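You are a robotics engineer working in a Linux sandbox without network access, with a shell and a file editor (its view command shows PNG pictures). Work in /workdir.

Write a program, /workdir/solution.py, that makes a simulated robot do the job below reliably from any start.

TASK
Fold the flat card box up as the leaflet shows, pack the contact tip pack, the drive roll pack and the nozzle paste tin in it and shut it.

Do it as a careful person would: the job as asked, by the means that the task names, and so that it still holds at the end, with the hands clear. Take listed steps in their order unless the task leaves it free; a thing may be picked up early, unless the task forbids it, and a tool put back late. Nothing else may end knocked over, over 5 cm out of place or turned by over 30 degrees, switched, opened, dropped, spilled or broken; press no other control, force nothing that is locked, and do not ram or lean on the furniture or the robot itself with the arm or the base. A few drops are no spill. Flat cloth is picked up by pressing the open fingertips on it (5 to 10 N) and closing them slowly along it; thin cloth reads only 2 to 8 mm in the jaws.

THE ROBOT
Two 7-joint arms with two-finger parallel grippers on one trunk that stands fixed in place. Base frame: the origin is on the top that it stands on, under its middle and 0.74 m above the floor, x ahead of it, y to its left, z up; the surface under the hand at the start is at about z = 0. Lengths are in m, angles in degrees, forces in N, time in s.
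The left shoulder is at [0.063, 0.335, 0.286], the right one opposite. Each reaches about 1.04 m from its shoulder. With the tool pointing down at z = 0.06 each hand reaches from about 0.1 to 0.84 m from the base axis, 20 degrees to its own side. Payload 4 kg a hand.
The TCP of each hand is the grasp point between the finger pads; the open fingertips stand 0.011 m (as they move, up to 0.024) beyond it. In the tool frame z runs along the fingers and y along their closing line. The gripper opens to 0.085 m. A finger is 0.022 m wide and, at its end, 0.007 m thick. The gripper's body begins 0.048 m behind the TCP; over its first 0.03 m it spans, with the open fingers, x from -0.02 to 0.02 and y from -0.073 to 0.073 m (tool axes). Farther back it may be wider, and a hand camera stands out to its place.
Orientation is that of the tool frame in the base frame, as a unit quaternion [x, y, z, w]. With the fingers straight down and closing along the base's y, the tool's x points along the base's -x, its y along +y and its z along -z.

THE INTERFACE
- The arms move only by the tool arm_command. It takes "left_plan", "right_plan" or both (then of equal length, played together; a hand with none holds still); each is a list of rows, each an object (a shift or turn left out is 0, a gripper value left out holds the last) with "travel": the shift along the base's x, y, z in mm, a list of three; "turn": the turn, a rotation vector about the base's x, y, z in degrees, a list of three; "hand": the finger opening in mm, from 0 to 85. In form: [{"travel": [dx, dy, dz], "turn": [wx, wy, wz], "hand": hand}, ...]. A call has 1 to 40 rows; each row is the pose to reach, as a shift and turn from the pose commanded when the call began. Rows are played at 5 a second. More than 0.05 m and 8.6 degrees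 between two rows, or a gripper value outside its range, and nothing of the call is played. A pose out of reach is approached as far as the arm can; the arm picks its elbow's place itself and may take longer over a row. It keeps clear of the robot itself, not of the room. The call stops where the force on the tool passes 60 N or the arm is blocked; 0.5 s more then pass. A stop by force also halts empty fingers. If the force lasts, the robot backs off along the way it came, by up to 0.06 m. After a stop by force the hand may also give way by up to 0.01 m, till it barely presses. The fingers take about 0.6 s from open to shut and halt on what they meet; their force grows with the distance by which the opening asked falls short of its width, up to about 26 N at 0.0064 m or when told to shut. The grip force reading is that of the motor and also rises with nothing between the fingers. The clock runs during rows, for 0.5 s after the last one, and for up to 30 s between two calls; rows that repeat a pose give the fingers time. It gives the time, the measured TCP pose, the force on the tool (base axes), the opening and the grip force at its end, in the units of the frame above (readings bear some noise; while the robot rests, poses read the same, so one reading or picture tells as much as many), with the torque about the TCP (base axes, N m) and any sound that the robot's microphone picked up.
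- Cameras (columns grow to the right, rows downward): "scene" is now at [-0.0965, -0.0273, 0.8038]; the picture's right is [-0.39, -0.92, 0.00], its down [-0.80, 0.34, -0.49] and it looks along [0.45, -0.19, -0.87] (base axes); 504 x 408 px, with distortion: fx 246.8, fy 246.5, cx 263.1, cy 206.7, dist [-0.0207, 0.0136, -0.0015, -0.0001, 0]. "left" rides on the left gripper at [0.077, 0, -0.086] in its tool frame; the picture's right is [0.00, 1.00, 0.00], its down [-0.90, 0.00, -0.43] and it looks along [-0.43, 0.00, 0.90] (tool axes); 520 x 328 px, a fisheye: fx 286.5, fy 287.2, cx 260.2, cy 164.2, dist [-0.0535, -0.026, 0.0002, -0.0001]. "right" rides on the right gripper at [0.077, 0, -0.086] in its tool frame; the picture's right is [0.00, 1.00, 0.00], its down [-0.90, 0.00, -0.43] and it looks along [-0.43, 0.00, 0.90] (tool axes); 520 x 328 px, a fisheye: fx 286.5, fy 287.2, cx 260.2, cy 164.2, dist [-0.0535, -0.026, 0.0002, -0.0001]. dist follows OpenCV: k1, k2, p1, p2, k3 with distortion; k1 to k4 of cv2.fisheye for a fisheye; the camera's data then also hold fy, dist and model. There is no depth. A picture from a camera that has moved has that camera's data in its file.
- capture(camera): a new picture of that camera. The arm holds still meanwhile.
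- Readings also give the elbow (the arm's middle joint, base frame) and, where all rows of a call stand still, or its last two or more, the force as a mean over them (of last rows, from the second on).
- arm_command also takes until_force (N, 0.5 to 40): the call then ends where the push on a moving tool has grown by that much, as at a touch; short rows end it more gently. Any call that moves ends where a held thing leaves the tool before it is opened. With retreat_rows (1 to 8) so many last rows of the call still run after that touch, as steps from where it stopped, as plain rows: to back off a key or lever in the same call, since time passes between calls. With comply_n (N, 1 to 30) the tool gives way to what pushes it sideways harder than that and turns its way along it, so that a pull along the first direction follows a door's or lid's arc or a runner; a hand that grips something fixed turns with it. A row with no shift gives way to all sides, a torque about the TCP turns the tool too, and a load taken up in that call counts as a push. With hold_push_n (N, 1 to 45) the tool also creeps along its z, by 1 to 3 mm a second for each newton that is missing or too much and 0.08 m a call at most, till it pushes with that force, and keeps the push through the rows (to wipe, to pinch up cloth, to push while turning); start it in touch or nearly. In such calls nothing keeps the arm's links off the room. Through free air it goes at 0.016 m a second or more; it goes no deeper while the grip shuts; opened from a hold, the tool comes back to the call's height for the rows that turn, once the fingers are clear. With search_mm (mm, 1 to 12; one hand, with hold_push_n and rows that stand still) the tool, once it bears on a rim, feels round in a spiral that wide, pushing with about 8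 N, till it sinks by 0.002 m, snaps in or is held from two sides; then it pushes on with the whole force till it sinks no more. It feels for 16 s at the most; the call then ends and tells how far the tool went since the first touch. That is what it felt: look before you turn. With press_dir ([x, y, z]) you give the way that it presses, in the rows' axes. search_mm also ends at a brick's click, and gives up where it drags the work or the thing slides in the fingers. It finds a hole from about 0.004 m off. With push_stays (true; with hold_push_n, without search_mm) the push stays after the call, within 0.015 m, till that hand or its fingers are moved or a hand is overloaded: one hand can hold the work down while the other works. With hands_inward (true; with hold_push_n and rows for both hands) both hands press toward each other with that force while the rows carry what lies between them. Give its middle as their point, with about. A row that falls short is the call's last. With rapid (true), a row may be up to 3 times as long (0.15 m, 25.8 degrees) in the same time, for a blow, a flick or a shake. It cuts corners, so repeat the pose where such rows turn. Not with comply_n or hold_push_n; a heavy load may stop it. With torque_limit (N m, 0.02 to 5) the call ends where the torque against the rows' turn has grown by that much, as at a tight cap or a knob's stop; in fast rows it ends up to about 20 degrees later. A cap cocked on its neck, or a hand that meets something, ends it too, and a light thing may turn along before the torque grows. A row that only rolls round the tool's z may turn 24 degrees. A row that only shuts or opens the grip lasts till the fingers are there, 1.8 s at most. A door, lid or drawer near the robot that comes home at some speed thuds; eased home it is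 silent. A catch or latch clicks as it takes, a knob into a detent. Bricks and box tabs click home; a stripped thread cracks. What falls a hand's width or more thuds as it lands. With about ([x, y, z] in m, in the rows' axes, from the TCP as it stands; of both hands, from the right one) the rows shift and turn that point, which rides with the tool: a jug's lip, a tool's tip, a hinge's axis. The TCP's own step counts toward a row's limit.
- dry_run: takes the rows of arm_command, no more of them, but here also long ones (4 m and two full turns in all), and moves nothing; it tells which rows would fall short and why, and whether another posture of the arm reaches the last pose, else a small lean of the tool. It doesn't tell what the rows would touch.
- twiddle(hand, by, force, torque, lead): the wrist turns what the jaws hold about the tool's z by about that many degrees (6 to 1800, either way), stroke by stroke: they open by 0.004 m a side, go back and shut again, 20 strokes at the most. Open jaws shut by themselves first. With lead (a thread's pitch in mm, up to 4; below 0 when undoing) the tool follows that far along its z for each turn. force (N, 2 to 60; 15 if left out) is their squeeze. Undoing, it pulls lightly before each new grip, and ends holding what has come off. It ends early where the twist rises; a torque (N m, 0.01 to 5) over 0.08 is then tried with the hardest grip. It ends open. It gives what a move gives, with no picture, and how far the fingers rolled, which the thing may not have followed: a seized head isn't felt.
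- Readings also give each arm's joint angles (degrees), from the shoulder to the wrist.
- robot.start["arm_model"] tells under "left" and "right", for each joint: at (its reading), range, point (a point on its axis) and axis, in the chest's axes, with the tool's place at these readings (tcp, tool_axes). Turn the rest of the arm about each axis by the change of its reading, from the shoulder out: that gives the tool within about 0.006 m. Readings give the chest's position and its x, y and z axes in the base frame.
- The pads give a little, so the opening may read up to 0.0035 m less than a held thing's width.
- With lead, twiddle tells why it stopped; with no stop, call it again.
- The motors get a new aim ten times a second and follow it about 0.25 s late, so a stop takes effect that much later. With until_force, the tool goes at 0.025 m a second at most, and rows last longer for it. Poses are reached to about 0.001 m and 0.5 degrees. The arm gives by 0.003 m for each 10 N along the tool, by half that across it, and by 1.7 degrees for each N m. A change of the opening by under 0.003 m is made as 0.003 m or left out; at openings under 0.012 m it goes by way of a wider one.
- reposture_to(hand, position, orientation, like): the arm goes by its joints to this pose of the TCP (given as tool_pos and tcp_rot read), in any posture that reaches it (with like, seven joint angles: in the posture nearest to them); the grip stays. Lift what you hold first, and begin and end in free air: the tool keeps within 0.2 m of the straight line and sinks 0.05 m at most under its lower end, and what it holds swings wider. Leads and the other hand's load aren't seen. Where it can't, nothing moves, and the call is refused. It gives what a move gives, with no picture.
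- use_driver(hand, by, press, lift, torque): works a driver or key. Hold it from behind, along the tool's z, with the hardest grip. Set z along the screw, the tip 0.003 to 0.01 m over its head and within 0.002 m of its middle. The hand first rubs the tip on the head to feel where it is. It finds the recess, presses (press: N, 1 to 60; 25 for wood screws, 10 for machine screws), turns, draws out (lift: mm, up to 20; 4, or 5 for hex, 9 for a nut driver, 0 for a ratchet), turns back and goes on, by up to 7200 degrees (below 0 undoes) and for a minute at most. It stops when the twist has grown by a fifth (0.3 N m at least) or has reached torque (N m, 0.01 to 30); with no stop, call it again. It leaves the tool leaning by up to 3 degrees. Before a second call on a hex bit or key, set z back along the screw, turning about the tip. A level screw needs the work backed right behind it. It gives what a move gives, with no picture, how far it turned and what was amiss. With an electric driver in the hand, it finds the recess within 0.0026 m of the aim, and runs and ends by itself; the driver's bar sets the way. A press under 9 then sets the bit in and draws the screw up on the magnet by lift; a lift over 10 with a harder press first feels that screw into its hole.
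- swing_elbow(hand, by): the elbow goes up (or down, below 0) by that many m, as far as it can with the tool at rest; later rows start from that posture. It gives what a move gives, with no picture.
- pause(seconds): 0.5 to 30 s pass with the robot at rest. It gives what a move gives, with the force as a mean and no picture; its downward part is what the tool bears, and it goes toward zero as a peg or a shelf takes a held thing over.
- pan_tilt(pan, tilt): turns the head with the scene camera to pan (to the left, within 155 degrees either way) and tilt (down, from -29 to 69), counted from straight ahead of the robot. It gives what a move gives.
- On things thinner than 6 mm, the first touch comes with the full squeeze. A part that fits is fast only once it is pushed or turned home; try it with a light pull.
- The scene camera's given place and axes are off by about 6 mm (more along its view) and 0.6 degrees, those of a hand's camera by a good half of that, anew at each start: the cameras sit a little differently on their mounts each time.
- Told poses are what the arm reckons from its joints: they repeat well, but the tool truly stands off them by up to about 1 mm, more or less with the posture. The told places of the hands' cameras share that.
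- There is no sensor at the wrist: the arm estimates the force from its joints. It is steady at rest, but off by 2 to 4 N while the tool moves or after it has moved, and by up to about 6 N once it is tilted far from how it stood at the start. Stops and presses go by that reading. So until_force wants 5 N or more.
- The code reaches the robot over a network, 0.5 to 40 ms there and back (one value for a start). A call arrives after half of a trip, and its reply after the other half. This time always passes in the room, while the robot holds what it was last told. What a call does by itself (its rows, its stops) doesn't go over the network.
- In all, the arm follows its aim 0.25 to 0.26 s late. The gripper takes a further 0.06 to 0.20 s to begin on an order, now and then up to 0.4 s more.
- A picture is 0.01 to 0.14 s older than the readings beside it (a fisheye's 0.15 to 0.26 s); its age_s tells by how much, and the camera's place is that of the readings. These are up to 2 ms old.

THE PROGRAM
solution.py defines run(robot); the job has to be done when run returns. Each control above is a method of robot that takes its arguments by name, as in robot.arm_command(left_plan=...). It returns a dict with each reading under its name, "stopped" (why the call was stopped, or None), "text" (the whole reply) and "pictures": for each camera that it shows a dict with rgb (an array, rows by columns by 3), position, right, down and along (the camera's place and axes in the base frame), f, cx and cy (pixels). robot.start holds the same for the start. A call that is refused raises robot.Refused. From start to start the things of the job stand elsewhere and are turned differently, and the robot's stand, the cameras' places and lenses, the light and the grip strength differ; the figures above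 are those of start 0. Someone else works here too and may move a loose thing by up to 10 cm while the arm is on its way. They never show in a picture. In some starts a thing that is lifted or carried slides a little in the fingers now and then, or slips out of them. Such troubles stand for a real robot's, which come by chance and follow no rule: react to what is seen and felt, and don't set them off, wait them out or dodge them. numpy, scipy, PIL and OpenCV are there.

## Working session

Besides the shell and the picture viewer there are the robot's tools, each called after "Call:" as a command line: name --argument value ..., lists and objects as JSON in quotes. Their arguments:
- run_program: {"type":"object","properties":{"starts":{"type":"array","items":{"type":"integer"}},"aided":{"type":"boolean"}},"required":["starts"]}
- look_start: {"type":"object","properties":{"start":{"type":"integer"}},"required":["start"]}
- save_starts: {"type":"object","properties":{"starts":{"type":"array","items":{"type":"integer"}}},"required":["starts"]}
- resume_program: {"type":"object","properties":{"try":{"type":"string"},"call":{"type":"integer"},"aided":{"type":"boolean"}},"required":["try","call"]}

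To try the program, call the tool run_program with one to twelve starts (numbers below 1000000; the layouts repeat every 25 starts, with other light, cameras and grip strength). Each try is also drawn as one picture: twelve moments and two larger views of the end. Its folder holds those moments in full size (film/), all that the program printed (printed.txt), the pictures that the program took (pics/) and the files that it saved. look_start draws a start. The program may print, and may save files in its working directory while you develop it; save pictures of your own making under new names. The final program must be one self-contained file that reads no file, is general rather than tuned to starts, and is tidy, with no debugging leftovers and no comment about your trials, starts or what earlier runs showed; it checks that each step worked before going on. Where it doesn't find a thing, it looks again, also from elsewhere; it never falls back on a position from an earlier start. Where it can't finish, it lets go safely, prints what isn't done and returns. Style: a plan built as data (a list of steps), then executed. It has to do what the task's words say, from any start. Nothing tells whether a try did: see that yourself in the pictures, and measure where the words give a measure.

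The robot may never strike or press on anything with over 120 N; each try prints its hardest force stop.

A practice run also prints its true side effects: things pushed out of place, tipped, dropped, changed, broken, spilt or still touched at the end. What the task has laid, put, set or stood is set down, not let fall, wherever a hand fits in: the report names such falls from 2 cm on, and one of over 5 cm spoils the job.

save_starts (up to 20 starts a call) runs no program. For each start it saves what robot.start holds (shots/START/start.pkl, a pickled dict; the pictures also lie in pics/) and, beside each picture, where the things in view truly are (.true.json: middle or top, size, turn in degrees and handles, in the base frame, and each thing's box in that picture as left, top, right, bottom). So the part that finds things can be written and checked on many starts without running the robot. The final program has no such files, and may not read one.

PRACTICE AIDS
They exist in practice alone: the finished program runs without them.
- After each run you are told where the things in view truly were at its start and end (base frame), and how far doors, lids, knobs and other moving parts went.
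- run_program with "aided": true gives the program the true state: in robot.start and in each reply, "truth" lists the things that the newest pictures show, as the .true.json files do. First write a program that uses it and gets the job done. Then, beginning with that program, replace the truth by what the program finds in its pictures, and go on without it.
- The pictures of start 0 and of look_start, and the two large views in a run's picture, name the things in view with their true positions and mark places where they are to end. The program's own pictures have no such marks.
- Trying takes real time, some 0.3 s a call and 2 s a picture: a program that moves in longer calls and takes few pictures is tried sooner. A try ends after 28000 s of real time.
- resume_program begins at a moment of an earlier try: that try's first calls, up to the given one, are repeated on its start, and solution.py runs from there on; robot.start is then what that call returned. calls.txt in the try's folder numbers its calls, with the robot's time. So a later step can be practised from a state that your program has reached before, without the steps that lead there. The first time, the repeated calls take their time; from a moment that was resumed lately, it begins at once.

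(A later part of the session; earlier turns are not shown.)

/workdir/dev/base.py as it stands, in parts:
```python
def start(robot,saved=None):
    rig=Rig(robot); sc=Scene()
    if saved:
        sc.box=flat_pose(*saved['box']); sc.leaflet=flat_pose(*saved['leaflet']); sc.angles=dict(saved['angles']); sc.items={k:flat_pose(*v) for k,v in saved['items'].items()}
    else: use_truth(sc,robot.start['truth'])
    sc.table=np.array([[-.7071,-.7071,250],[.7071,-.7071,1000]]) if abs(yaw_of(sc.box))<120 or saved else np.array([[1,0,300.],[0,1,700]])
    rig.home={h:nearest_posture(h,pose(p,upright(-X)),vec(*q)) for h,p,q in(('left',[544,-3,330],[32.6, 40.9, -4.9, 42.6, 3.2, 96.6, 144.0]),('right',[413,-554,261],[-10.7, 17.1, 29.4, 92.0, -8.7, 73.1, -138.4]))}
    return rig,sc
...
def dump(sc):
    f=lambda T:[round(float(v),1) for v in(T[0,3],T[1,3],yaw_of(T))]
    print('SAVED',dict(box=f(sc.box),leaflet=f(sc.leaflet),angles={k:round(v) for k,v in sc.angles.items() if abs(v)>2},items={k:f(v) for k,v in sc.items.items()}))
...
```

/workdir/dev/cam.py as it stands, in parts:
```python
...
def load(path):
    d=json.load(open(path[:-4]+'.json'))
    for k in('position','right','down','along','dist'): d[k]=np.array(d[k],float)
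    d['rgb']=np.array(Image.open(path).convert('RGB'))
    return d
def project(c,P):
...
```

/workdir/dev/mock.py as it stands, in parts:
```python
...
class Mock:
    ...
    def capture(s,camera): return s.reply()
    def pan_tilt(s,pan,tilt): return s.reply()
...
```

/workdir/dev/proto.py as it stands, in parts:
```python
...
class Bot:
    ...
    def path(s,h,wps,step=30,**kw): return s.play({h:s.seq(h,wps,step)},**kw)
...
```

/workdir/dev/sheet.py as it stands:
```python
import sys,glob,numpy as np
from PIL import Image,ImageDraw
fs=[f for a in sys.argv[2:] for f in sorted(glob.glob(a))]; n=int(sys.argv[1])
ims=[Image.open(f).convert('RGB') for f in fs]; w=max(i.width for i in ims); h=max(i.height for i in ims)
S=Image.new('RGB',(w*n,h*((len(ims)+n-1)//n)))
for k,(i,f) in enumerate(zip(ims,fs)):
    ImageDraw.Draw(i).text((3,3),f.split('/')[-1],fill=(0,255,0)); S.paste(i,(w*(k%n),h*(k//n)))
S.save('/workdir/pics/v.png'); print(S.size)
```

View /workdir/pics/leaf.png

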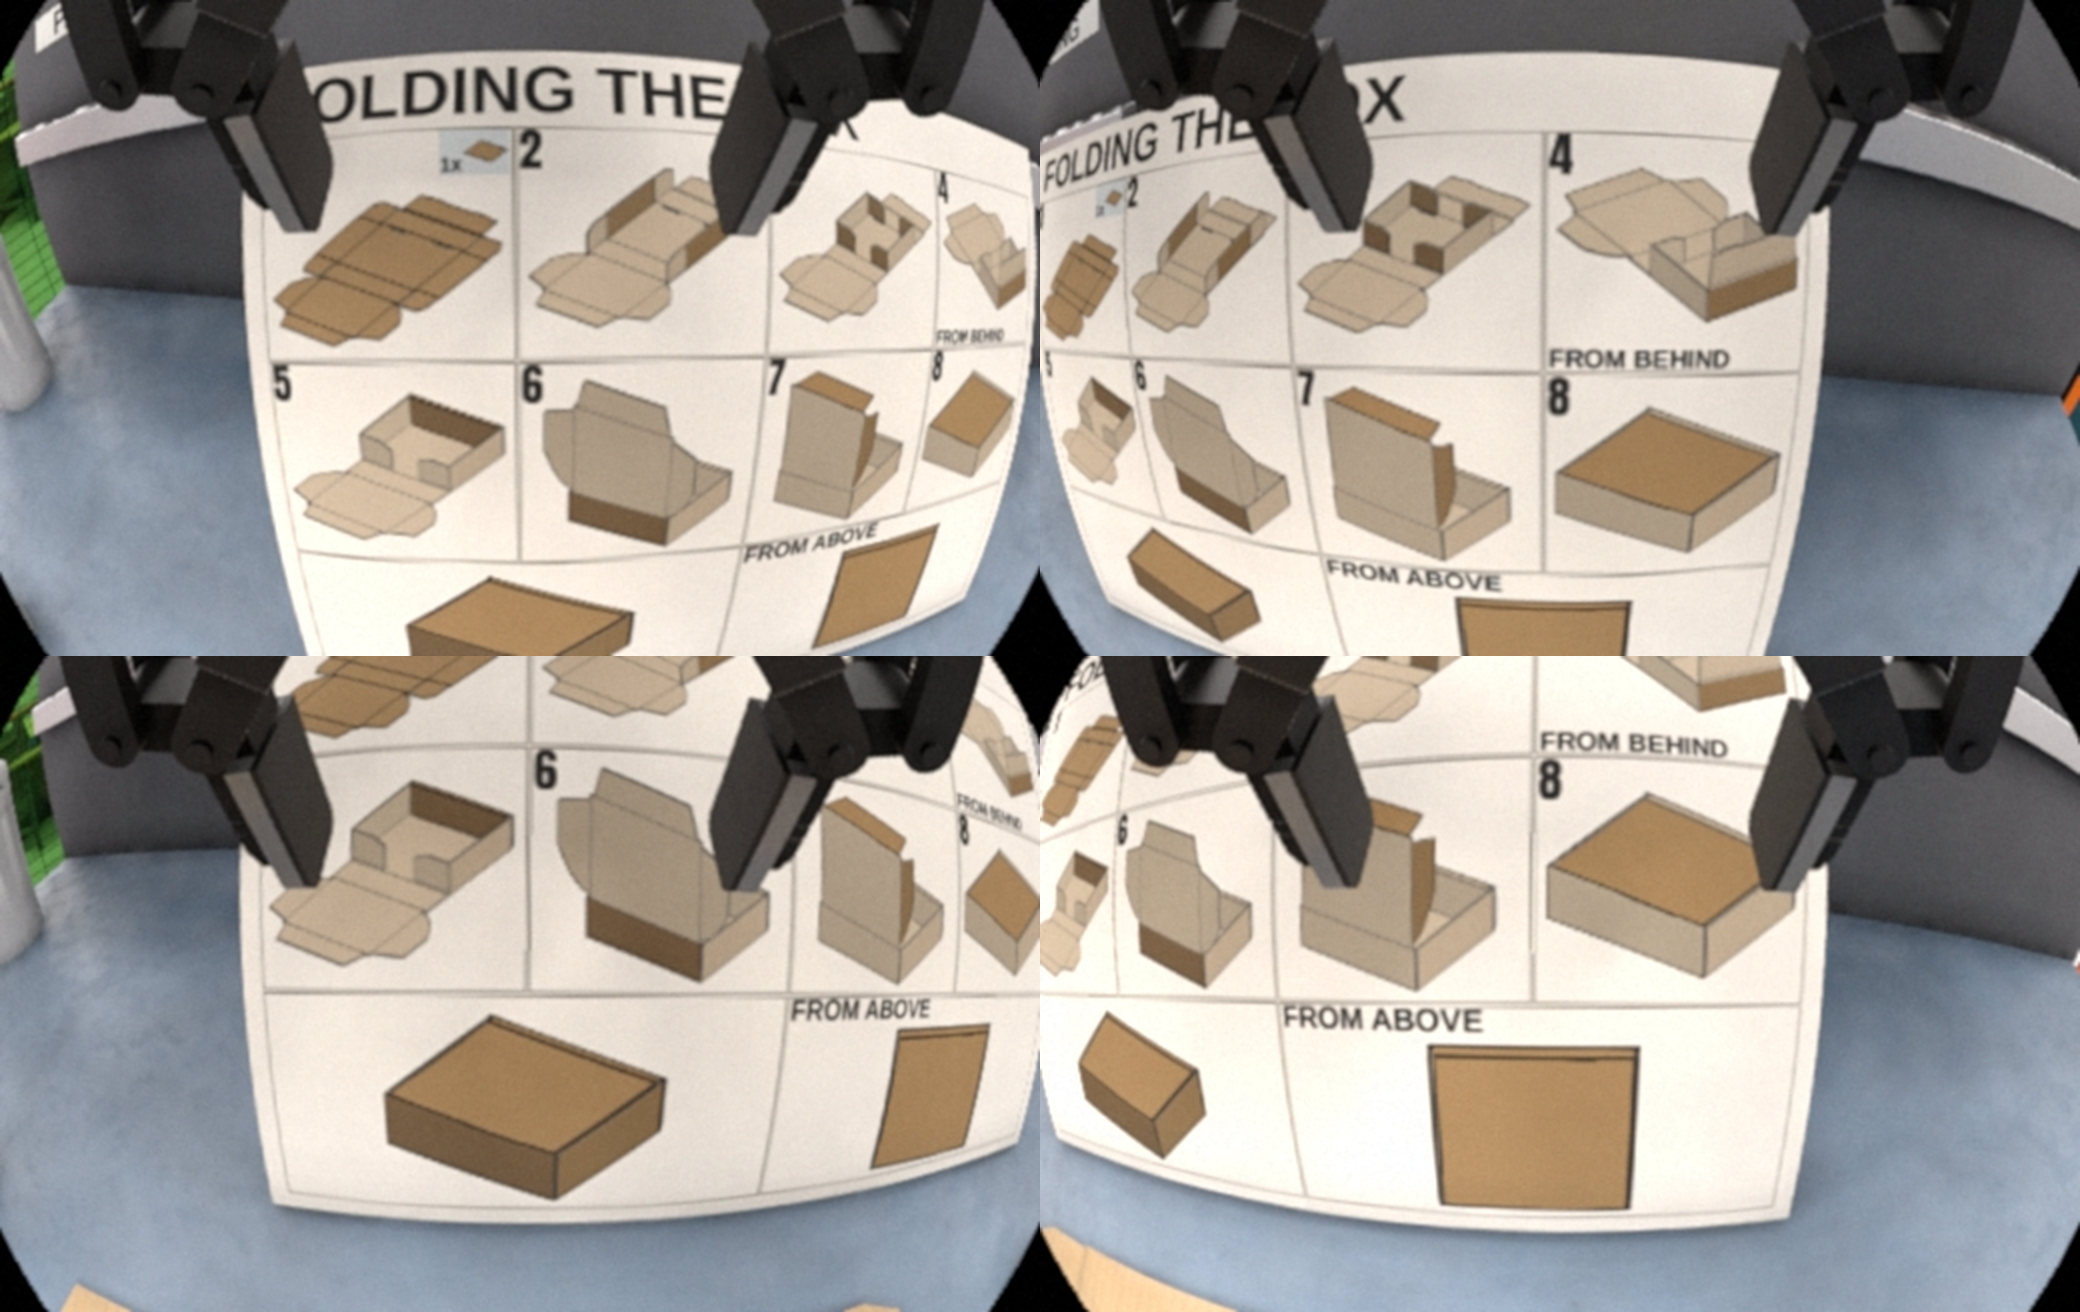

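```bash
cd /workdir; cat > solution.py <<'E'
import pickle
def run(robot):
    out=[robot.start]
    for pan,tilt in((-140,52),(-70,52),(0,52),(70,52),(140,52),(90,15),(30,15)):
        r=robot.pan_tilt(pan=pan,tilt=tilt)
        if pan==-140: print(r.keys(), list(r.get('pictures',{})), r['clock'])
        if 'scene' not in r.get('pictures',{}): r=robot.capture(camera='scene')
        out.append(r)
    print(r['clock'])
    pickle.dump(out,open('sweep.pkl','wb'))
E
python3 - <<'E'
import pickle,json,numpy as np
for n in range(25):
    s=pickle.load(open(f'/workdir/shots/{n}/start.pkl','rb'))
    T={}
    for c in('scene','left','right'):
        for t in json.load(open(f'/workdir/shots/{n}/pics/000_{c}.true.json'))['things']:
            if 'yaw' in t and 'centre' in t: T[t['name']]=(round(t['centre'][0]*1000),round(t['centre'][1]*1000),round(t['yaw']))
    print(n,[round(v*1000) for v in s['left_tool_pos']],[round(v*1000) for v in s['right_tool_pos']],s['head pan, tilt'],*[T.get(k) for k in('flat card box','leaflet','contact tip pack','drive roll pack','nozzle paste tin')])
E
```

```text
0 [544, -3, 331] [413, -554, 285] [-23.2, 60.4] (186, -211, 45) (347, -36, -48) (438, -366, -162) (445, -519, 74) (328, -471, 32)
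1 [383, 497, 308] [371, 62, 284] [38.3, 67.9] (166, 147, 174) None (255, 374, -73) (205, 482, -174) (211, 615, 180)
2 [369, -72, 341] [401, -606, 285] [-35.4, 43.5] (279, -358, 55) (506, -158, -36) (396, -560, -160) (522, -445, 44) (575, -619, 76)
3 [376, -12, 267] [425, -621, 292] [-31.8, 59.9] (212, -255, 54) (496, -100, -51) (249, -542, 168) (441, -374, 118) (384, -522, 131)
4 [452, -86, 323] [368, -530, 232] [-33.4, 46.1] (312, -304, 65) (486, -93, -48) (554, -432, -88) (451, -591, 137) (393, -641, 107)
5 [543, -20, 340] [411, -554, 324] [-26.0, 53.2] (274, -418, 53) (468, -148, -54) (557, -499, -125) (468, -670, 155) (389, -617, 118)
6 [542, -43, 314] [422, -623, 303] [-59.6, 59.3] (294, -431, 17) (455, -90, -63) (444, -634, -123) (516, -500, -87) (558, -682, -128)
7 [543, -16, 337] [428, -618, 253] [-51.1, 61.5] (283, -417, 28) (538, -102, -32) (497, -547, -136) (608, -633, 99) (424, -653, -11)
8 [373, -49, 252] [418, -626, 299] [-35.1, 54.3] (285, -347, 68) (501, -138, -47) (452, -555, 114) (418, -672, -45) (558, -475, -59)
9 [489, 413, 242] [376, 5, 259] [-0.2, 71.6] (184, -57, -174) None (215, 224, -176) (36, 155, 165) (269, 147, -27)
10 [452, -84, 310] [427, -620, 309] [-46.4, 56.1] (270, -390, 70) (546, -211, -66) (360, -639, 122) (469, -545, -60) (459, -680, -27)
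11 [543, -18, 306] [390, -491, 311] [-24.7, 61.6] (273, -413, 19) (520, -192, -45) (491, -542, -123) (427, -637, -52) (578, -592, -117)
12 [543, -2, 307] [457, -562, 249] [-44.8, 51.7] (281, -350, 39) (491, -63, -47) (430, -714, -146) (392, -583, -179) (612, -626, -98)
13 [502, 460, 235] [376, 18, 257] [0.7, 70.3] (85, -167, -177) None (155, 272, 142) (246, 243, -83) (131, 107, -119)
14 [543, -1, 281] [408, -594, 330] [-52.5, 50.1] (301, -362, 66) (561, -154, -33) (337, -615, 99) (418, -551, 99) (485, -642, -180)
15 [376, -9, 268] [456, -502, 280] [-37.0, 62.1] (293, -336, 67) (516, -125, -53) (390, -644, -110) (484, -592, 177) (279, -549, 110)
16 [470, 273, 310] [434, -150, 321] [-2.8, 64.4] (120, -170, -163) None (213, 136, -141) (135, 139, -85) (174, 324, -31)
17 [454, 432, 276] [376, -24, 337] [-1.9, 71.6] (172, -170, 162) None (203, 308, 42) (208, 163, -157) (37, 95, -129)
18 [450, 599, 273] [373, 51, 272] [-1.8, 68.8] (95, -137, -179) None (225, 176, 38) (99, 143, 174) (4, 205, -13)
19 [376, -13, 269] [410, -525, 312] [-35.5, 53.2] (280, -384, 74) (505, -148, -35) (565, -532, 9) (435, -594, 133) (570, -669, -154)
20 [62, 677, 330] [377, 3, 286] [35.2, 65.4] (150, 168, 171) None (253, 497, 29) (145, 636, -132) (168, 452, 74)
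21 [375, -34, 246] [395, -590, 307] [-36.3, 50.3] (286, -297, 32) (461, -61, -56) (618, -590, 107) (428, -588, 65) (453, -678, -154)
22 [374, -45, 269] [419, -487, 306] [-56.9, 53.6] (285, -459, 31) (517, -232, -56) (592, -578, -149) (480, -703, 59) (465, -544, -100)
23 [374, -36, 259] [399, -485, 329] [-22.2, 46.0] (285, -389, 67) (430, -158, -42) (421, -580, 138) (578, -458, 43) (558, -653, 24)
24 [369, -73, 323] [448, -490, 245] [-34.0, 55.1] (255, -331, 54) (450, -132, -49) (461, -638, -64) (421, -558, -140) (551, -564, 108)
```

Call:
run_program --starts '[0,4,1,13]' --aided true

```text
start 0: the program crashed; ended at 13 s after 14 calls; force stops 0; side effects: none; picture: runs/061_start0/film.png
truly, at the start (base frame, m): flat card box middle [0.186, -0.211, 0.002], turned 45.0 degrees; contact tip pack middle [0.438, -0.366, 0.009], turned -162.0 degrees; flat card box inside top [0.184, -0.21, 0.003], turned 45.0 degrees; drive roll pack middle [0.445, -0.519, 0.009], turned 74.0 degrees; nozzle paste tin middle [0.328, -0.471, 0.01], turned 32.0 degrees; leaflet middle [0.347, -0.036, 0.133], turned -48.0 degrees; flat card box inner wall middle [0.3, -0.327, 0.002], turned to -0.0 degrees (shut 90.0, open 0.0); flat card box wall top middle [0.279, -0.306, 0.002], turned to -0.0 degrees (shut 90.0, open 0.0); flat card box left front ear middle [0.178, -0.364, 0.002], turned to -0.0 degrees (shut 90.0, open 0.0); flat card box front wall middle [0.258, -0.285, 0.002], turned to -0.0 degrees (shut 90.0, open 0.0); flat card box right front ear middle [0.338, -0.205, 0.002], turned to -0.0 degrees (shut 90.0, open 0.0); flat card box right side middle [0.266, -0.132, 0.002], turned to -0.0 degrees (shut 90.0, open 0.0)
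truly, at the end (base frame, m): flat card box middle [0.186, -0.211, 0.002], turned 45.0 degrees; contact tip pack middle [0.438, -0.366, 0.009], turned -162.0 degrees; flat card box inside top [0.184, -0.21, 0.003], turned 45.0 degrees; drive roll pack middle [0.445, -0.519, 0.009], turned 74.0 degrees; nozzle paste tin middle [0.328, -0.471, 0.01], turned 32.0 degrees; leaflet middle [0.347, -0.036, 0.133], turned -48.0 degrees; flat card box inner wall middle [0.3, -0.327, 0.002], turned to -0.0 degrees (shut 90.0, open 0.0); flat card box wall top middle [0.279, -0.306, 0.002], turned to -0.0 degrees (shut 90.0, open 0.0); flat card box left front ear middle [0.178, -0.364, 0.002], turned to -0.0 degrees (shut 90.0, open 0.0); flat card box front wall middle [0.258, -0.285, 0.002], turned to -0.0 degrees (shut 90.0, open 0.0); flat card box right front ear middle [0.338, -0.205, 0.002], turned to -0.0 degrees (shut 90.0, open 0.0); flat card box right side middle [0.266, -0.132, 0.002], turned to -0.0 degrees (shut 90.0, open 0.0)
truly, parts that move: flat card box inner wall turns from 90 (shut) to 0 (open) degrees: -0 at the start, -0 to -0 on the way, -0 at the end; flat card box wall top turns from 90 (shut) to 0 (open) degrees: -0 at the start, -0 to -0 on the way, -0 at the end; flat card box left front ear turns from 90 (shut) to 0 (open) degrees: -0 at the start, -0 to -0 on the way, -0 at the end; flat card box front wall turns from 90 (shut) to 0 (open) degrees: -0 at the start, -0 to -0 on the way, -0 at the end; flat card box right front ear turns from 90 (shut) to 0 (open) degrees: -0 at the start, -0 to -0 on the way, -0 at the end; flat card box right side turns from 90 (shut) to 0 (open) degrees: -0 at the start, -0 to -0 on the way, -0 at the end
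dict_keys(['stopped', 'text', 'clock', 'left_tool_pos', 'left_tcp_rot', 'left_contact_force', 'left_torque', 'left_gripper_width', 'left_finger_force', 'left_joint angles', 'left_elbow', 'right_tool_pos', 'right_tcp_rot', 'right_contact_force', 'right_torque', 'right_gripper_width', 'right_finger_force', 'right_joint angles', 'right_elbow', 'chest position', 'chest axes', 'head pan, tilt', 'truth', 'pictures']) [] 2.4
Traceback (most recent call last):
  File "solution.py", line 9, in run
    print(r['clock'])
          ~^^^^^^^^^
KeyError: 'clock'

start 4: the program crashed; ended at 13 s after 14 calls; force stops 0; side effects: none; picture: runs/061_start4/film.png
truly, at the start (base frame, m): flat card box middle [0.312, -0.304, 0.002], turned 65.0 degrees; contact tip pack middle [0.554, -0.432, 0.009], turned -88.0 degrees; flat card box inside top [0.31, -0.303, 0.003], turned 65.0 degrees; drive roll pack middle [0.451, -0.591, 0.009], turned 137.0 degrees; nozzle paste tin middle [0.393, -0.641, 0.01], turned 107.0 degrees; leaflet middle [0.486, -0.093, 0.133], turned -48.0 degrees; flat card box left front ear middle [0.357, -0.449, 0.002], turned to -0.0 degrees (shut 90.0, open 0.0); flat card box left side middle [0.264, -0.406, 0.002], turned to -0.0 degrees (shut 90.0, open 0.0); flat card box wall top middle [0.432, -0.359, 0.002], turned to -0.0 degrees (shut 90.0, open 0.0); flat card box inner wall middle [0.459, -0.372, 0.002], turned to -0.0 degrees (shut 90.0, open 0.0); flat card box front wall middle [0.405, -0.347, 0.002], turned to -0.0 degrees (shut 90.0, open 0.0); flat card box left back ear middle [0.171, -0.363, 0.002], turned to 0.0 degrees (shut 90.0, open 0.0); flat card box right side middle [0.359, -0.201, 0.002], turned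 to -0.0 degrees (shut 90.0, open 0.0); flat card box right front ear middle [0.452, -0.244, 0.002], turned to -0.0 degrees (shut 90.0, open 0.0); flat card box right back ear middle [0.266, -0.158, 0.002], turned to 0.0 degrees (shut 90.0, open 0.0); flat card box back wall middle [0.218, -0.26, 0.002], turned to -0.0 degrees (shut 90.0, open 0.0)
truly, at the end (base frame, m): flat card box middle [0.312, -0.304, 0.002], turned 65.0 degrees; contact tip pack middle [0.554, -0.432, 0.009], turned -88.0 degrees; flat card box inside top [0.31, -0.303, 0.003], turned 65.0 degrees; drive roll pack middle [0.451, -0.591, 0.009], turned 137.0 degrees; nozzle paste tin middle [0.393, -0.641, 0.01], turned 107.0 degrees; leaflet middle [0.486, -0.093, 0.133], turned -48.0 degrees; flat card box left front ear middle [0.357, -0.449, 0.002], turned to -0.0 degrees (shut 90.0, open 0.0); flat card box left side middle [0.264, -0.406, 0.002], turned to -0.0 degrees (shut 90.0, open 0.0); flat card box wall top middle [0.432, -0.359, 0.002], turned to -0.0 degrees (shut 90.0, open 0.0); flat card box inner wall middle [0.459, -0.372, 0.002], turned to -0.0 degrees (shut 90.0, open 0.0); flat card box front wall middle [0.405, -0.347, 0.002], turned to -0.0 degrees (shut 90.0, open 0.0); flat card box left back ear middle [0.171, -0.363, 0.002], turned to 0.0 degrees (shut 90.0, open 0.0); flat card box right side middle [0.359, -0.201, 0.002], turned to -0.0 degrees (shut 90.0, open 0.0); flat card box right front ear middle [0.452, -0.244, 0.002], turned to -0.0 degrees (shut 90.0, open 0.0); flat card box right back ear middle [0.266, -0.158, 0.002], turned to 0.0 degrees (shut 90.0, open 0.0); flat card box back wall middle [0.218, -0.26, 0.002], turned to -0.0 degrees (shut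 90.0, open 0.0)
truly, parts that move: flat card box left front ear turns from 90 (shut) to 0 (open) degrees: -0 at the start, -0 to -0 on the way, -0 at the end; flat card box left side turns from 90 (shut) to 0 (open) degrees: -0 at the start, -0 to -0 on the way, -0 at the end; flat card box wall top turns from 90 (shut) to 0 (open) degrees: -0 at the start, -0 to -0 on the way, -0 at the end; flat card box inner wall turns from 90 (shut) to 0 (open) degrees: -0 at the start, -0 to -0 on the way, -0 at the end; flat card box front wall turns from 90 (shut) to 0 (open) degrees: -0 at the start, -0 to -0 on the way, -0 at the end; flat card box left back ear turns from 90 (shut) to 0 (open) degrees: 0 at the start, 0 to 0 on the way, 0 at the end; flat card box right side turns from 90 (shut) to 0 (open) degrees: -0 at the start, -0 to -0 on the way, -0 at the end; flat card box right front ear turns from 90 (shut) to 0 (open) degrees: -0 at the start, -0 to -0 on the way, -0 at the end
dict_keys(['stopped', 'text', 'clock', 'left_tool_pos', 'left_tcp_rot', 'left_contact_force', 'left_torque', 'left_gripper_width', 'left_finger_force', 'left_joint angles', 'left_elbow', 'right_tool_pos', 'right_tcp_rot', 'right_contact_force', 'right_torque', 'right_gripper_width', 'right_finger_force', 'right_joint angles', 'right_elbow', 'chest position', 'chest axes', 'head pan, tilt', 'truth', 'pictures']) [] 2.3
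Traceback (most recent call last):
  File "solution.py", line 9, in run
    print(r['clock'])
          ~^^^^^^^^^
KeyError: 'clock'

start 1: the program crashed; ended at 14 s after 14 calls; force stops 0; side effects: none; picture: runs/061_start1/film.png
truly, at the start (base frame, m): flat card box middle [0.166, 0.147, 0.002], turned 174.0 degrees; contact tip pack middle [0.255, 0.374, 0.009], turned -73.0 degrees; flat card box inside top [0.166, 0.146, 0.003], turned 174.0 degrees; drive roll pack middle [0.205, 0.482, 0.009], turned -174.0 degrees; nozzle paste tin middle [0.211, 0.615, 0.01], turned 180.0 degrees; flat card box left back ear middle [0.268, 0.034, 0.002], turned to 0.0 degrees (shut 90.0, open 0.0); flat card box left side middle [0.278, 0.136, 0.002], turned to -0.0 degrees (shut 90.0, open 0.0); flat card box left lid wing middle [0.247, -0.066, 0.002], turned to 0.0 degrees (shut 90.0, open 0.0); flat card box left front ear middle [0.288, 0.238, 0.002], turned to -0.0 degrees (shut 90.0, open 0.0); flat card box back wall middle [0.155, 0.045, 0.002], turned to -0.0 degrees (shut 90.0, open 0.0); flat card box lid middle [0.145, -0.053, 0.002], turned to 0.0 degrees (shut 90.0, open 0.0); flat card box front wall middle [0.176, 0.25, 0.002], turned to -0.0 degrees (shut 90.0, open 0.0); flat card box wall top middle [0.179, 0.28, 0.002], turned to -0.0 degrees (shut 90.0, open 0.0); flat card box inner wall middle [0.182, 0.309, 0.002], turned to -0.0 degrees (shut 90.0, open 0.0); flat card box lid flap middle [0.136, -0.146, 0.002], turned to 0.0 degrees (shut 90.0, open 0.0); flat card box right back ear middle [0.043, 0.057, 0.002], turned to 0.0 degrees (shut 90.0, open 0.0)
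truly, at the end (base frame, m): flat card box middle [0.166, 0.147, 0.002], turned 174.0 degrees; contact tip pack middle [0.255, 0.374, 0.009], turned -73.0 degrees; flat card box inside top [0.166, 0.146, 0.003], turned 174.0 degrees; drive roll pack middle [0.205, 0.482, 0.009], turned -174.0 degrees; nozzle paste tin middle [0.211, 0.615, 0.01], turned 180.0 degrees; flat card box left back ear middle [0.268, 0.034, 0.002], turned to 0.0 degrees (shut 90.0, open 0.0); flat card box left side middle [0.278, 0.136, 0.002], turned to -0.0 degrees (shut 90.0, open 0.0); flat card box left lid wing middle [0.247, -0.066, 0.002], turned to 0.0 degrees (shut 90.0, open 0.0); flat card box left front ear middle [0.288, 0.238, 0.002], turned to -0.0 degrees (shut 90.0, open 0.0); flat card box back wall middle [0.155, 0.045, 0.002], turned to -0.0 degrees (shut 90.0, open 0.0); flat card box lid middle [0.145, -0.053, 0.002], turned to 0.0 degrees (shut 90.0, open 0.0); flat card box front wall middle [0.176, 0.25, 0.002], turned to -0.0 degrees (shut 90.0, open 0.0); flat card box wall top middle [0.179, 0.28, 0.002], turned to -0.0 degrees (shut 90.0, open 0.0); flat card box inner wall middle [0.182, 0.309, 0.002], turned to -0.0 degrees (shut 90.0, open 0.0); flat card box lid flap middle [0.136, -0.146, 0.002], turned to 0.0 degrees (shut 90.0, open 0.0); flat card box right back ear middle [0.043, 0.057, 0.002], turned to 0.0 degrees (shut 90.0, open 0.0)
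truly, parts that move: flat card box left back ear turns from 90 (shut) to 0 (open) degrees: 0 at the start, 0 to 0 on the way, 0 at the end; flat card box left side turns from 90 (shut) to 0 (open) degrees: -0 at the start, -0 to -0 on the way, -0 at the end; flat card box left lid wing turns from 90 (shut) to 0 (open) degrees: 0 at the start, 0 to 0 on the way, 0 at the end; flat card box left front ear turns from 90 (shut) to 0 (open) degrees: -0 at the start, -0 to -0 on the way, -0 at the end; flat card box back wall turns from 90 (shut) to 0 (open) degrees: -0 at the start, -0 to -0 on the way, -0 at the end; flat card box lid turns from 90 (shut) to 0 (open) degrees: 0 at the start, 0 to 0 on the way, 0 at the end; flat card box front wall turns from 90 (shut) to 0 (open) degrees: -0 at the start, -0 to -0 on the way, -0 at the end; flat card box wall top turns from 90 (shut) to 0 (open) degrees: -0 at the start, -0 to -0 on the way, -0 at the end
dict_keys(['stopped', 'text', 'clock', 'left_tool_pos', 'left_tcp_rot', 'left_contact_force', 'left_torque', 'left_gripper_width', 'left_finger_force', 'left_joint angles', 'left_elbow', 'right_tool_pos', 'right_tcp_rot', 'right_contact_force', 'right_torque', 'right_gripper_width', 'right_finger_force', 'right_joint angles', 'right_elbow', 'chest position', 'chest axes', 'head pan, tilt', 'truth', 'pictures']) [] 3.1
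Traceback (most recent call last):
  File "solution.py", line 9, in run
    print(r['clock'])
          ~^^^^^^^^^
KeyError: 'clock'

start 13: the program crashed; ended at 13 s after 14 calls; force stops 0; side effects: none; picture: runs/061_start13/film.png
truly, at the start (base frame, m): flat card box middle [0.085, -0.167, 0.002], turned -177.0 degrees; contact tip pack middle [0.155, 0.272, 0.009], turned 142.0 degrees; flat card box inside top [0.085, -0.168, 0.003], turned -177.0 degrees; drive roll pack middle [0.246, 0.243, 0.009], turned -83.0 degrees; nozzle paste tin middle [0.131, 0.107, 0.01], turned -119.0 degrees; flat card box left front ear middle [0.193, -0.059, 0.002], turned to -0.0 degrees (shut 90.0, open 0.0); flat card box left side middle [0.198, -0.161, 0.002], turned to -0.0 degrees (shut 90.0, open 0.0); flat card box inner wall middle [0.077, -0.004, 0.002], turned to -0.0 degrees (shut 90.0, open 0.0); flat card box wall top middle [0.078, -0.034, 0.002], turned to -0.0 degrees (shut 90.0, open 0.0); flat card box front wall middle [0.08, -0.063, 0.002], turned to -0.0 degrees (shut 90.0, open 0.0); flat card box left back ear middle [0.203, -0.263, 0.002], turned to 0.0 degrees (shut 90.0, open 0.0)
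truly, at the end (base frame, m): flat card box middle [0.085, -0.167, 0.002], turned -177.0 degrees; contact tip pack middle [0.155, 0.272, 0.009], turned 142.0 degrees; flat card box inside top [0.085, -0.168, 0.003], turned -177.0 degrees; drive roll pack middle [0.246, 0.243, 0.009], turned -83.0 degrees; nozzle paste tin middle [0.131, 0.107, 0.01], turned -119.0 degrees; flat card box left front ear middle [0.193, -0.059, 0.002], turned to -0.0 degrees (shut 90.0, open 0.0); flat card box left side middle [0.198, -0.161, 0.002], turned to -0.0 degrees (shut 90.0, open 0.0); flat card box inner wall middle [0.077, -0.004, 0.002], turned to -0.0 degrees (shut 90.0, open 0.0); flat card box wall top middle [0.078, -0.034, 0.002], turned to -0.0 degrees (shut 90.0, open 0.0); flat card box front wall middle [0.08, -0.063, 0.002], turned to -0.0 degrees (shut 90.0, open 0.0); flat card box left back ear middle [0.203, -0.263, 0.002], turned to 0.0 degrees (shut 90.0, open 0.0)
truly, parts that move: flat card box left front ear turns from 90 (shut) to 0 (open) degrees: -0 at the start, -0 to -0 on the way, -0 at the end; flat card box left side turns from 90 (shut) to 0 (open) degrees: -0 at the start, -0 to -0 on the way, -0 at the end; flat card box inner wall turns from 90 (shut) to 0 (open) degrees: -0 at the start, -0 to -0 on the way, -0 at the end; flat card box wall top turns from 90 (shut) to 0 (open) degrees: -0 at the start, -0 to -0 on the way, -0 at the end; flat card box front wall turns from 90 (shut) to 0 (open) degrees: -0 at the start, -0 to -0 on the way, -0 at the end; flat card box left back ear turns from 90 (shut) to 0 (open) degrees: 0 at the start, 0 to 0 on the way, 0 at the end
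dict_keys(['stopped', 'text', 'clock', 'left_tool_pos', 'left_tcp_rot', 'left_contact_force', 'left_torque', 'left_gripper_width', 'left_finger_force', 'left_joint angles', 'left_elbow', 'right_tool_pos', 'right_tcp_rot', 'right_contact_force', 'right_torque', 'right_gripper_width', 'right_finger_force', 'right_joint angles', 'right_elbow', 'chest position', 'chest axes', 'head pan, tilt', 'truth', 'pictures']) [] 2.7
Traceback (most recent call last):
  File "solution.py", line 9, in run
    print(r['clock'])
          ~^^^^^^^^^
KeyError: 'clock'
```

```bash
cd /workdir; ls runs/061_start0/pics | head -30; python3 dev/sheet.py 4 'runs/061_start0/pics/*_scene.png' 'runs/061_start13/pics/*_scene.png'
```

```text
000_left.json
000_left.png
000_right.json
000_right.png
000_scene.json
000_scene.png
002_scene.json
002_scene.png
004_scene.json
004_scene.png
006_scene.json
006_scene.png
008_scene.json
008_scene.png
010_scene.json
010_scene.png
012_scene.json
012_scene.png
014_scene.json
014_scene.png
(2016, 1632)
```

View /workdir/pics/v.png

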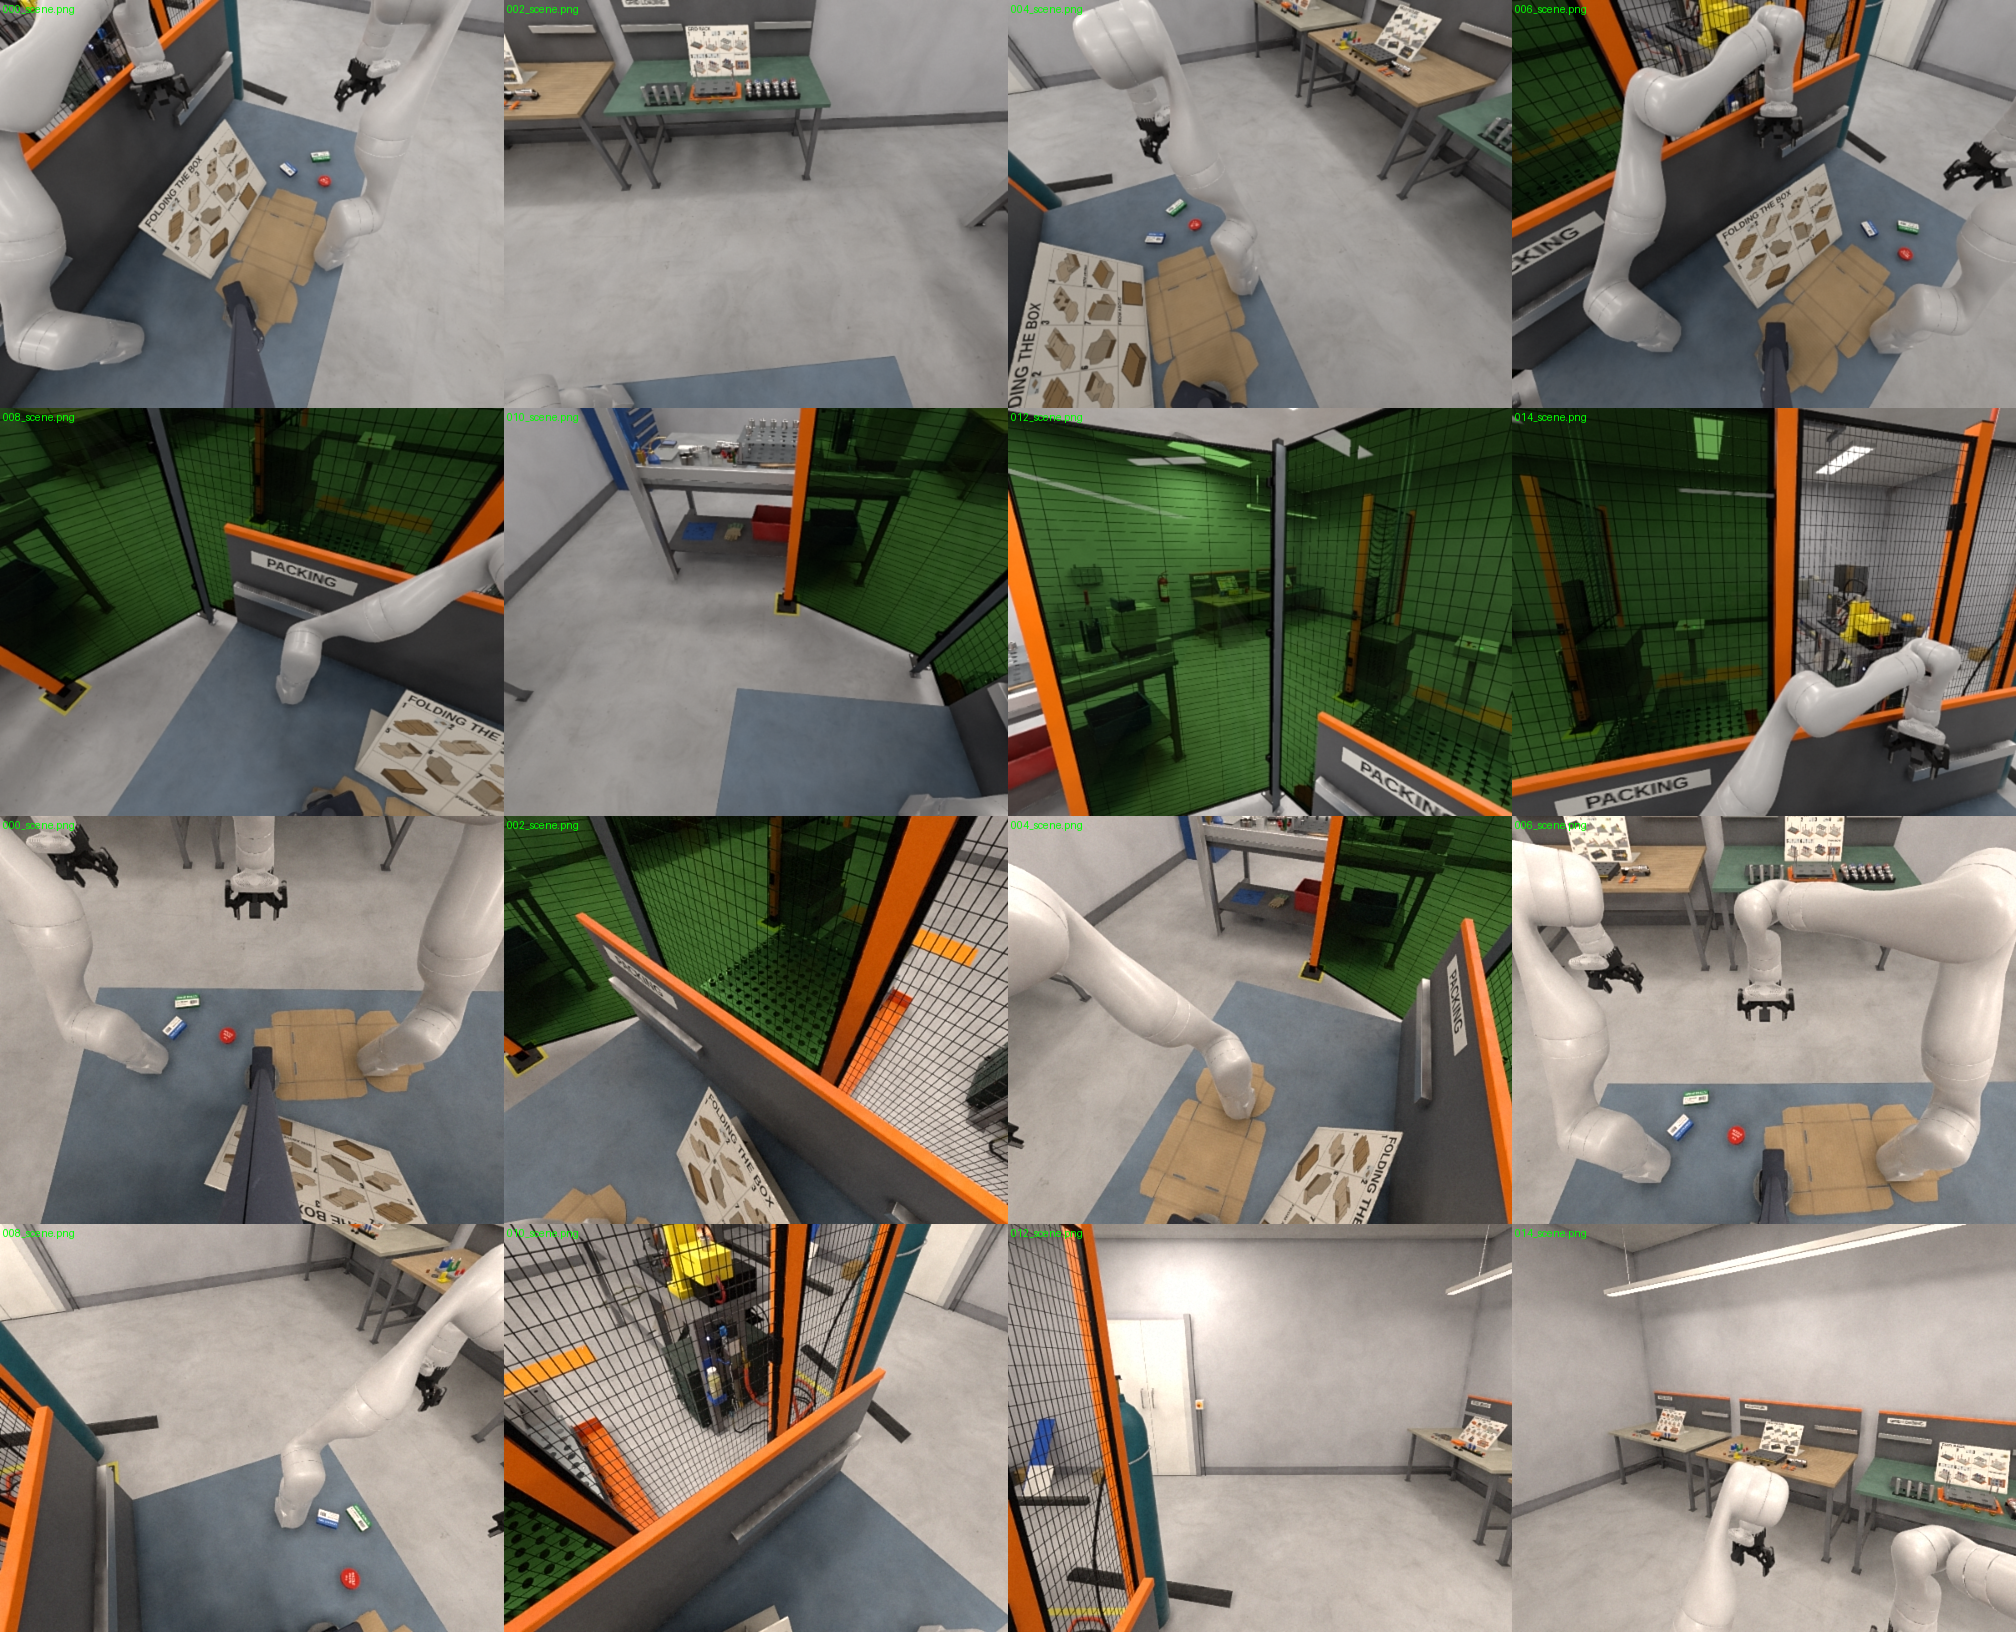

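```bash
cd /workdir; cat > dev/mosaic.py <<'E'
import sys,glob,numpy as np,cv2
sys.path.insert(0,'dev'); from cam import *
out=[]
for d in sys.argv[1:]:
    X,Y=np.meshgrid(np.arange(-1.1,1.1,.004),np.arange(1.1,-1.1,-.004)); P=np.stack([X,Y,0*X],-1)
    best=np.zeros(X.shape+(3,),np.uint8); score=np.full(X.shape,-9.)
    for f in sorted(glob.glob(d+'/pics/*_scene.png'))[:6]:
        c=load(f); uv=project(c,P).astype(np.float32)
        ok=(uv[...,0]>1)&(uv[...,0]<502)&(uv[...,1]>1)&(uv[...,1]<406)&(((P-c['position'])@c['along'])>.3*np.linalg.norm(P-c['position'],axis=-1))
        im=cv2.remap(c['rgb'],uv[...,0],uv[...,1],cv2.INTER_LINEAR); s=np.log((im[...,2]+5.)/(im[...,0]+5.)); s[~ok]=-9
        m=s>score; best[m]=im[m]; score[m]=s[m]
    for k in range(-10,11,2):
        p=int((k/10+1.1)/.004); best[p,::4]=255; best[::4,p]=255
    out.append(best)
cv2.imwrite('pics/v.png',np.vstack([np.hstack(out[:2]),np.hstack(out[2:])])[...,::-1])
E
python3 dev/mosaic.py runs/061_start0 runs/061_start4 runs/061_start1 runs/061_start13
```

```text
(no output)
```

View /workdir/pics/v.png

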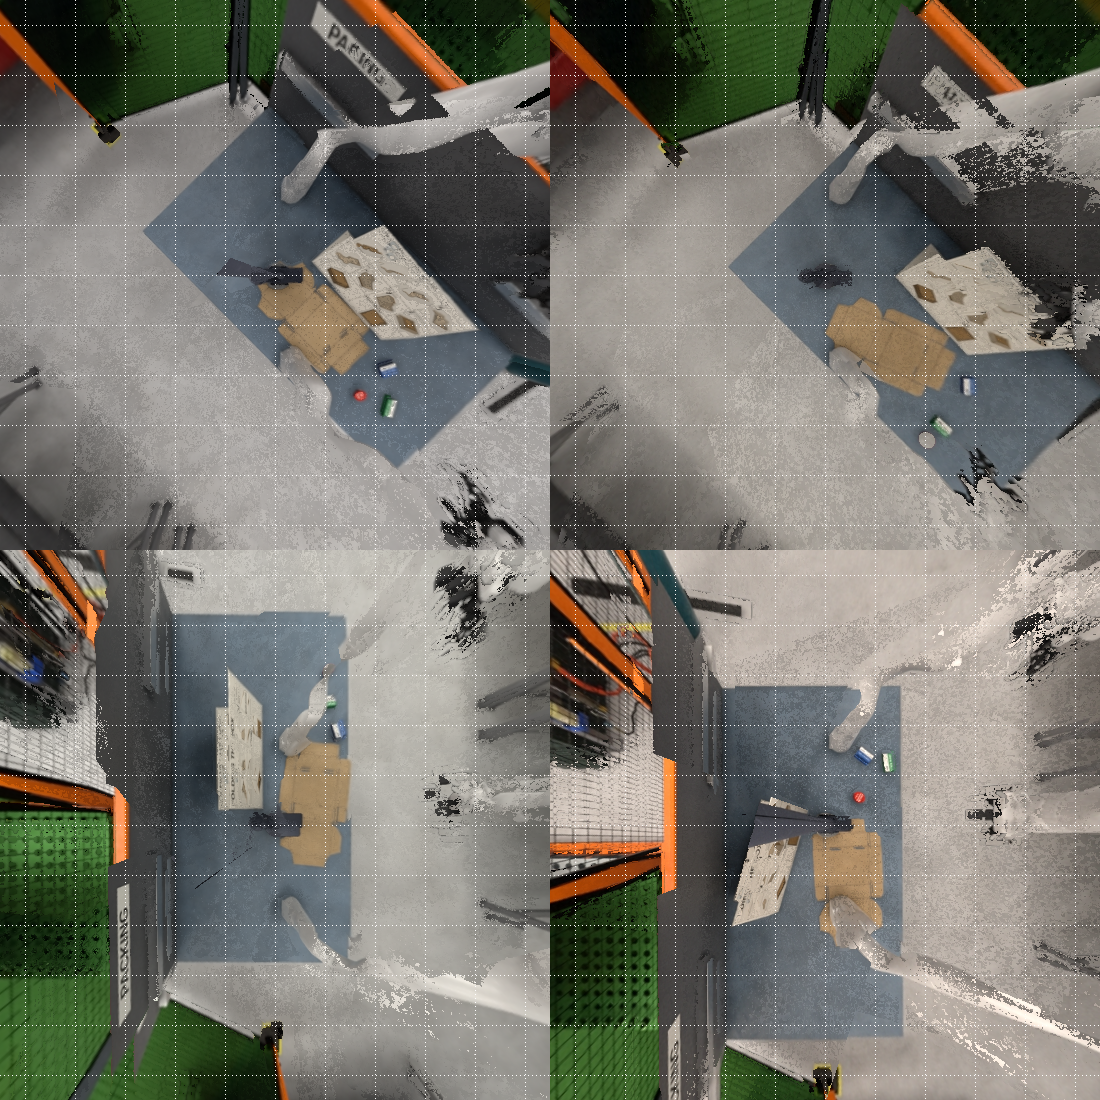

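```bash
cd /workdir; for d in runs/0[2-6]*; do echo -n "$d:$(ls $d/pics/*.png 2>/dev/null| wc -l) "; done; echo; ls runs/030_start12/pics/*.png | tr '\n' ' '; ls runs/060_start12/pics/*.png | tr '\n' ' '
```

```text
runs/020_start12:14 runs/021_start12:8 runs/022_start12:20 runs/023_start12:13 runs/024_start12:9 runs/025_start12:4 runs/026_start12:26 runs/027_start12:7 runs/028_start12:6 runs/029_start12:7 runs/030_start12:26 runs/031_start12:1 runs/032_start12:11 runs/033_start12:13 runs/034_start12:9 runs/035_start12:24 runs/036_start12:29 runs/037_start12:31 runs/038_start12:9 runs/039_start12:13 runs/040_start12:5 runs/041_start12:14 runs/042_start12:11 runs/043_start12:16 runs/044_start12:11 runs/045_start12:2 runs/046_start12:12 runs/047_start12:12 runs/048_start12:8 runs/049_start12:15 runs/050_start12:3 runs/050_start3:3 runs/050_start5:3 runs/051_start12:7 runs/052_start12:4 runs/053_start12:4 runs/054_start12:22 runs/055_start12:18 runs/056_start12:15 runs/057_start12:12 runs/058_start12:23 runs/059_start12:9 runs/060_start12:11 runs/061_start0:10 runs/061_start1:10 runs/061_start13:10 runs/061_start4:10 
runs/030_start12/pics/056_right.png runs/030_start12/pics/070_left.png runs/030_start12/pics/086_right.png runs/030_start12/pics/088_right.png runs/030_start12/pics/092_right.png runs/030_start12/pics/099_right.png runs/030_start12/pics/102_right.png runs/030_start12/pics/105_right.png runs/030_start12/pics/119_left.png runs/030_start12/pics/121_left.png runs/030_start12/pics/125_left.png runs/030_start12/pics/132_left.png runs/030_start12/pics/134_left.png runs/030_start12/pics/138_left.png runs/030_start12/pics/157_right.png runs/030_start12/pics/159_right.png runs/030_start12/pics/161_right.png runs/030_start12/pics/163_right.png runs/030_start12/pics/165_right.png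 runs/030_start12/pics/168_right.png runs/030_start12/pics/170_right.png runs/030_start12/pics/172_right.png runs/030_start12/pics/174_right.png runs/030_start12/pics/176_right.png runs/030_start12/pics/178_right.png runs/030_start12/pics/179_scene.png runs/060_start12/pics/293_left.png runs/060_start12/pics/302_right.png runs/060_start12/pics/312_left.png runs/060_start12/pics/317_right.png runs/060_start12/pics/321_right.png runs/060_start12/pics/325_right.png runs/060_start12/pics/328_right.png runs/060_start12/pics/331_right.png runs/060_start12/pics/336_right.png runs/060_start12/pics/340_right.png runs/060_start12/pics/344_right.png 
```

```bash
cd /workdir; P=runs/030_start12/pics; python3 dev/sheet.py 3 $P/056_right.png $P/070_left.png $P/086_right.png $P/092_right.png $P/105_right.png $P/119_left.png $P/121_left.png $P/178_right.png $P/179_scene.png runs/060_start12/pics/{293_left,302_right,344_right}.png
```

```text
(1560, 1632)
```

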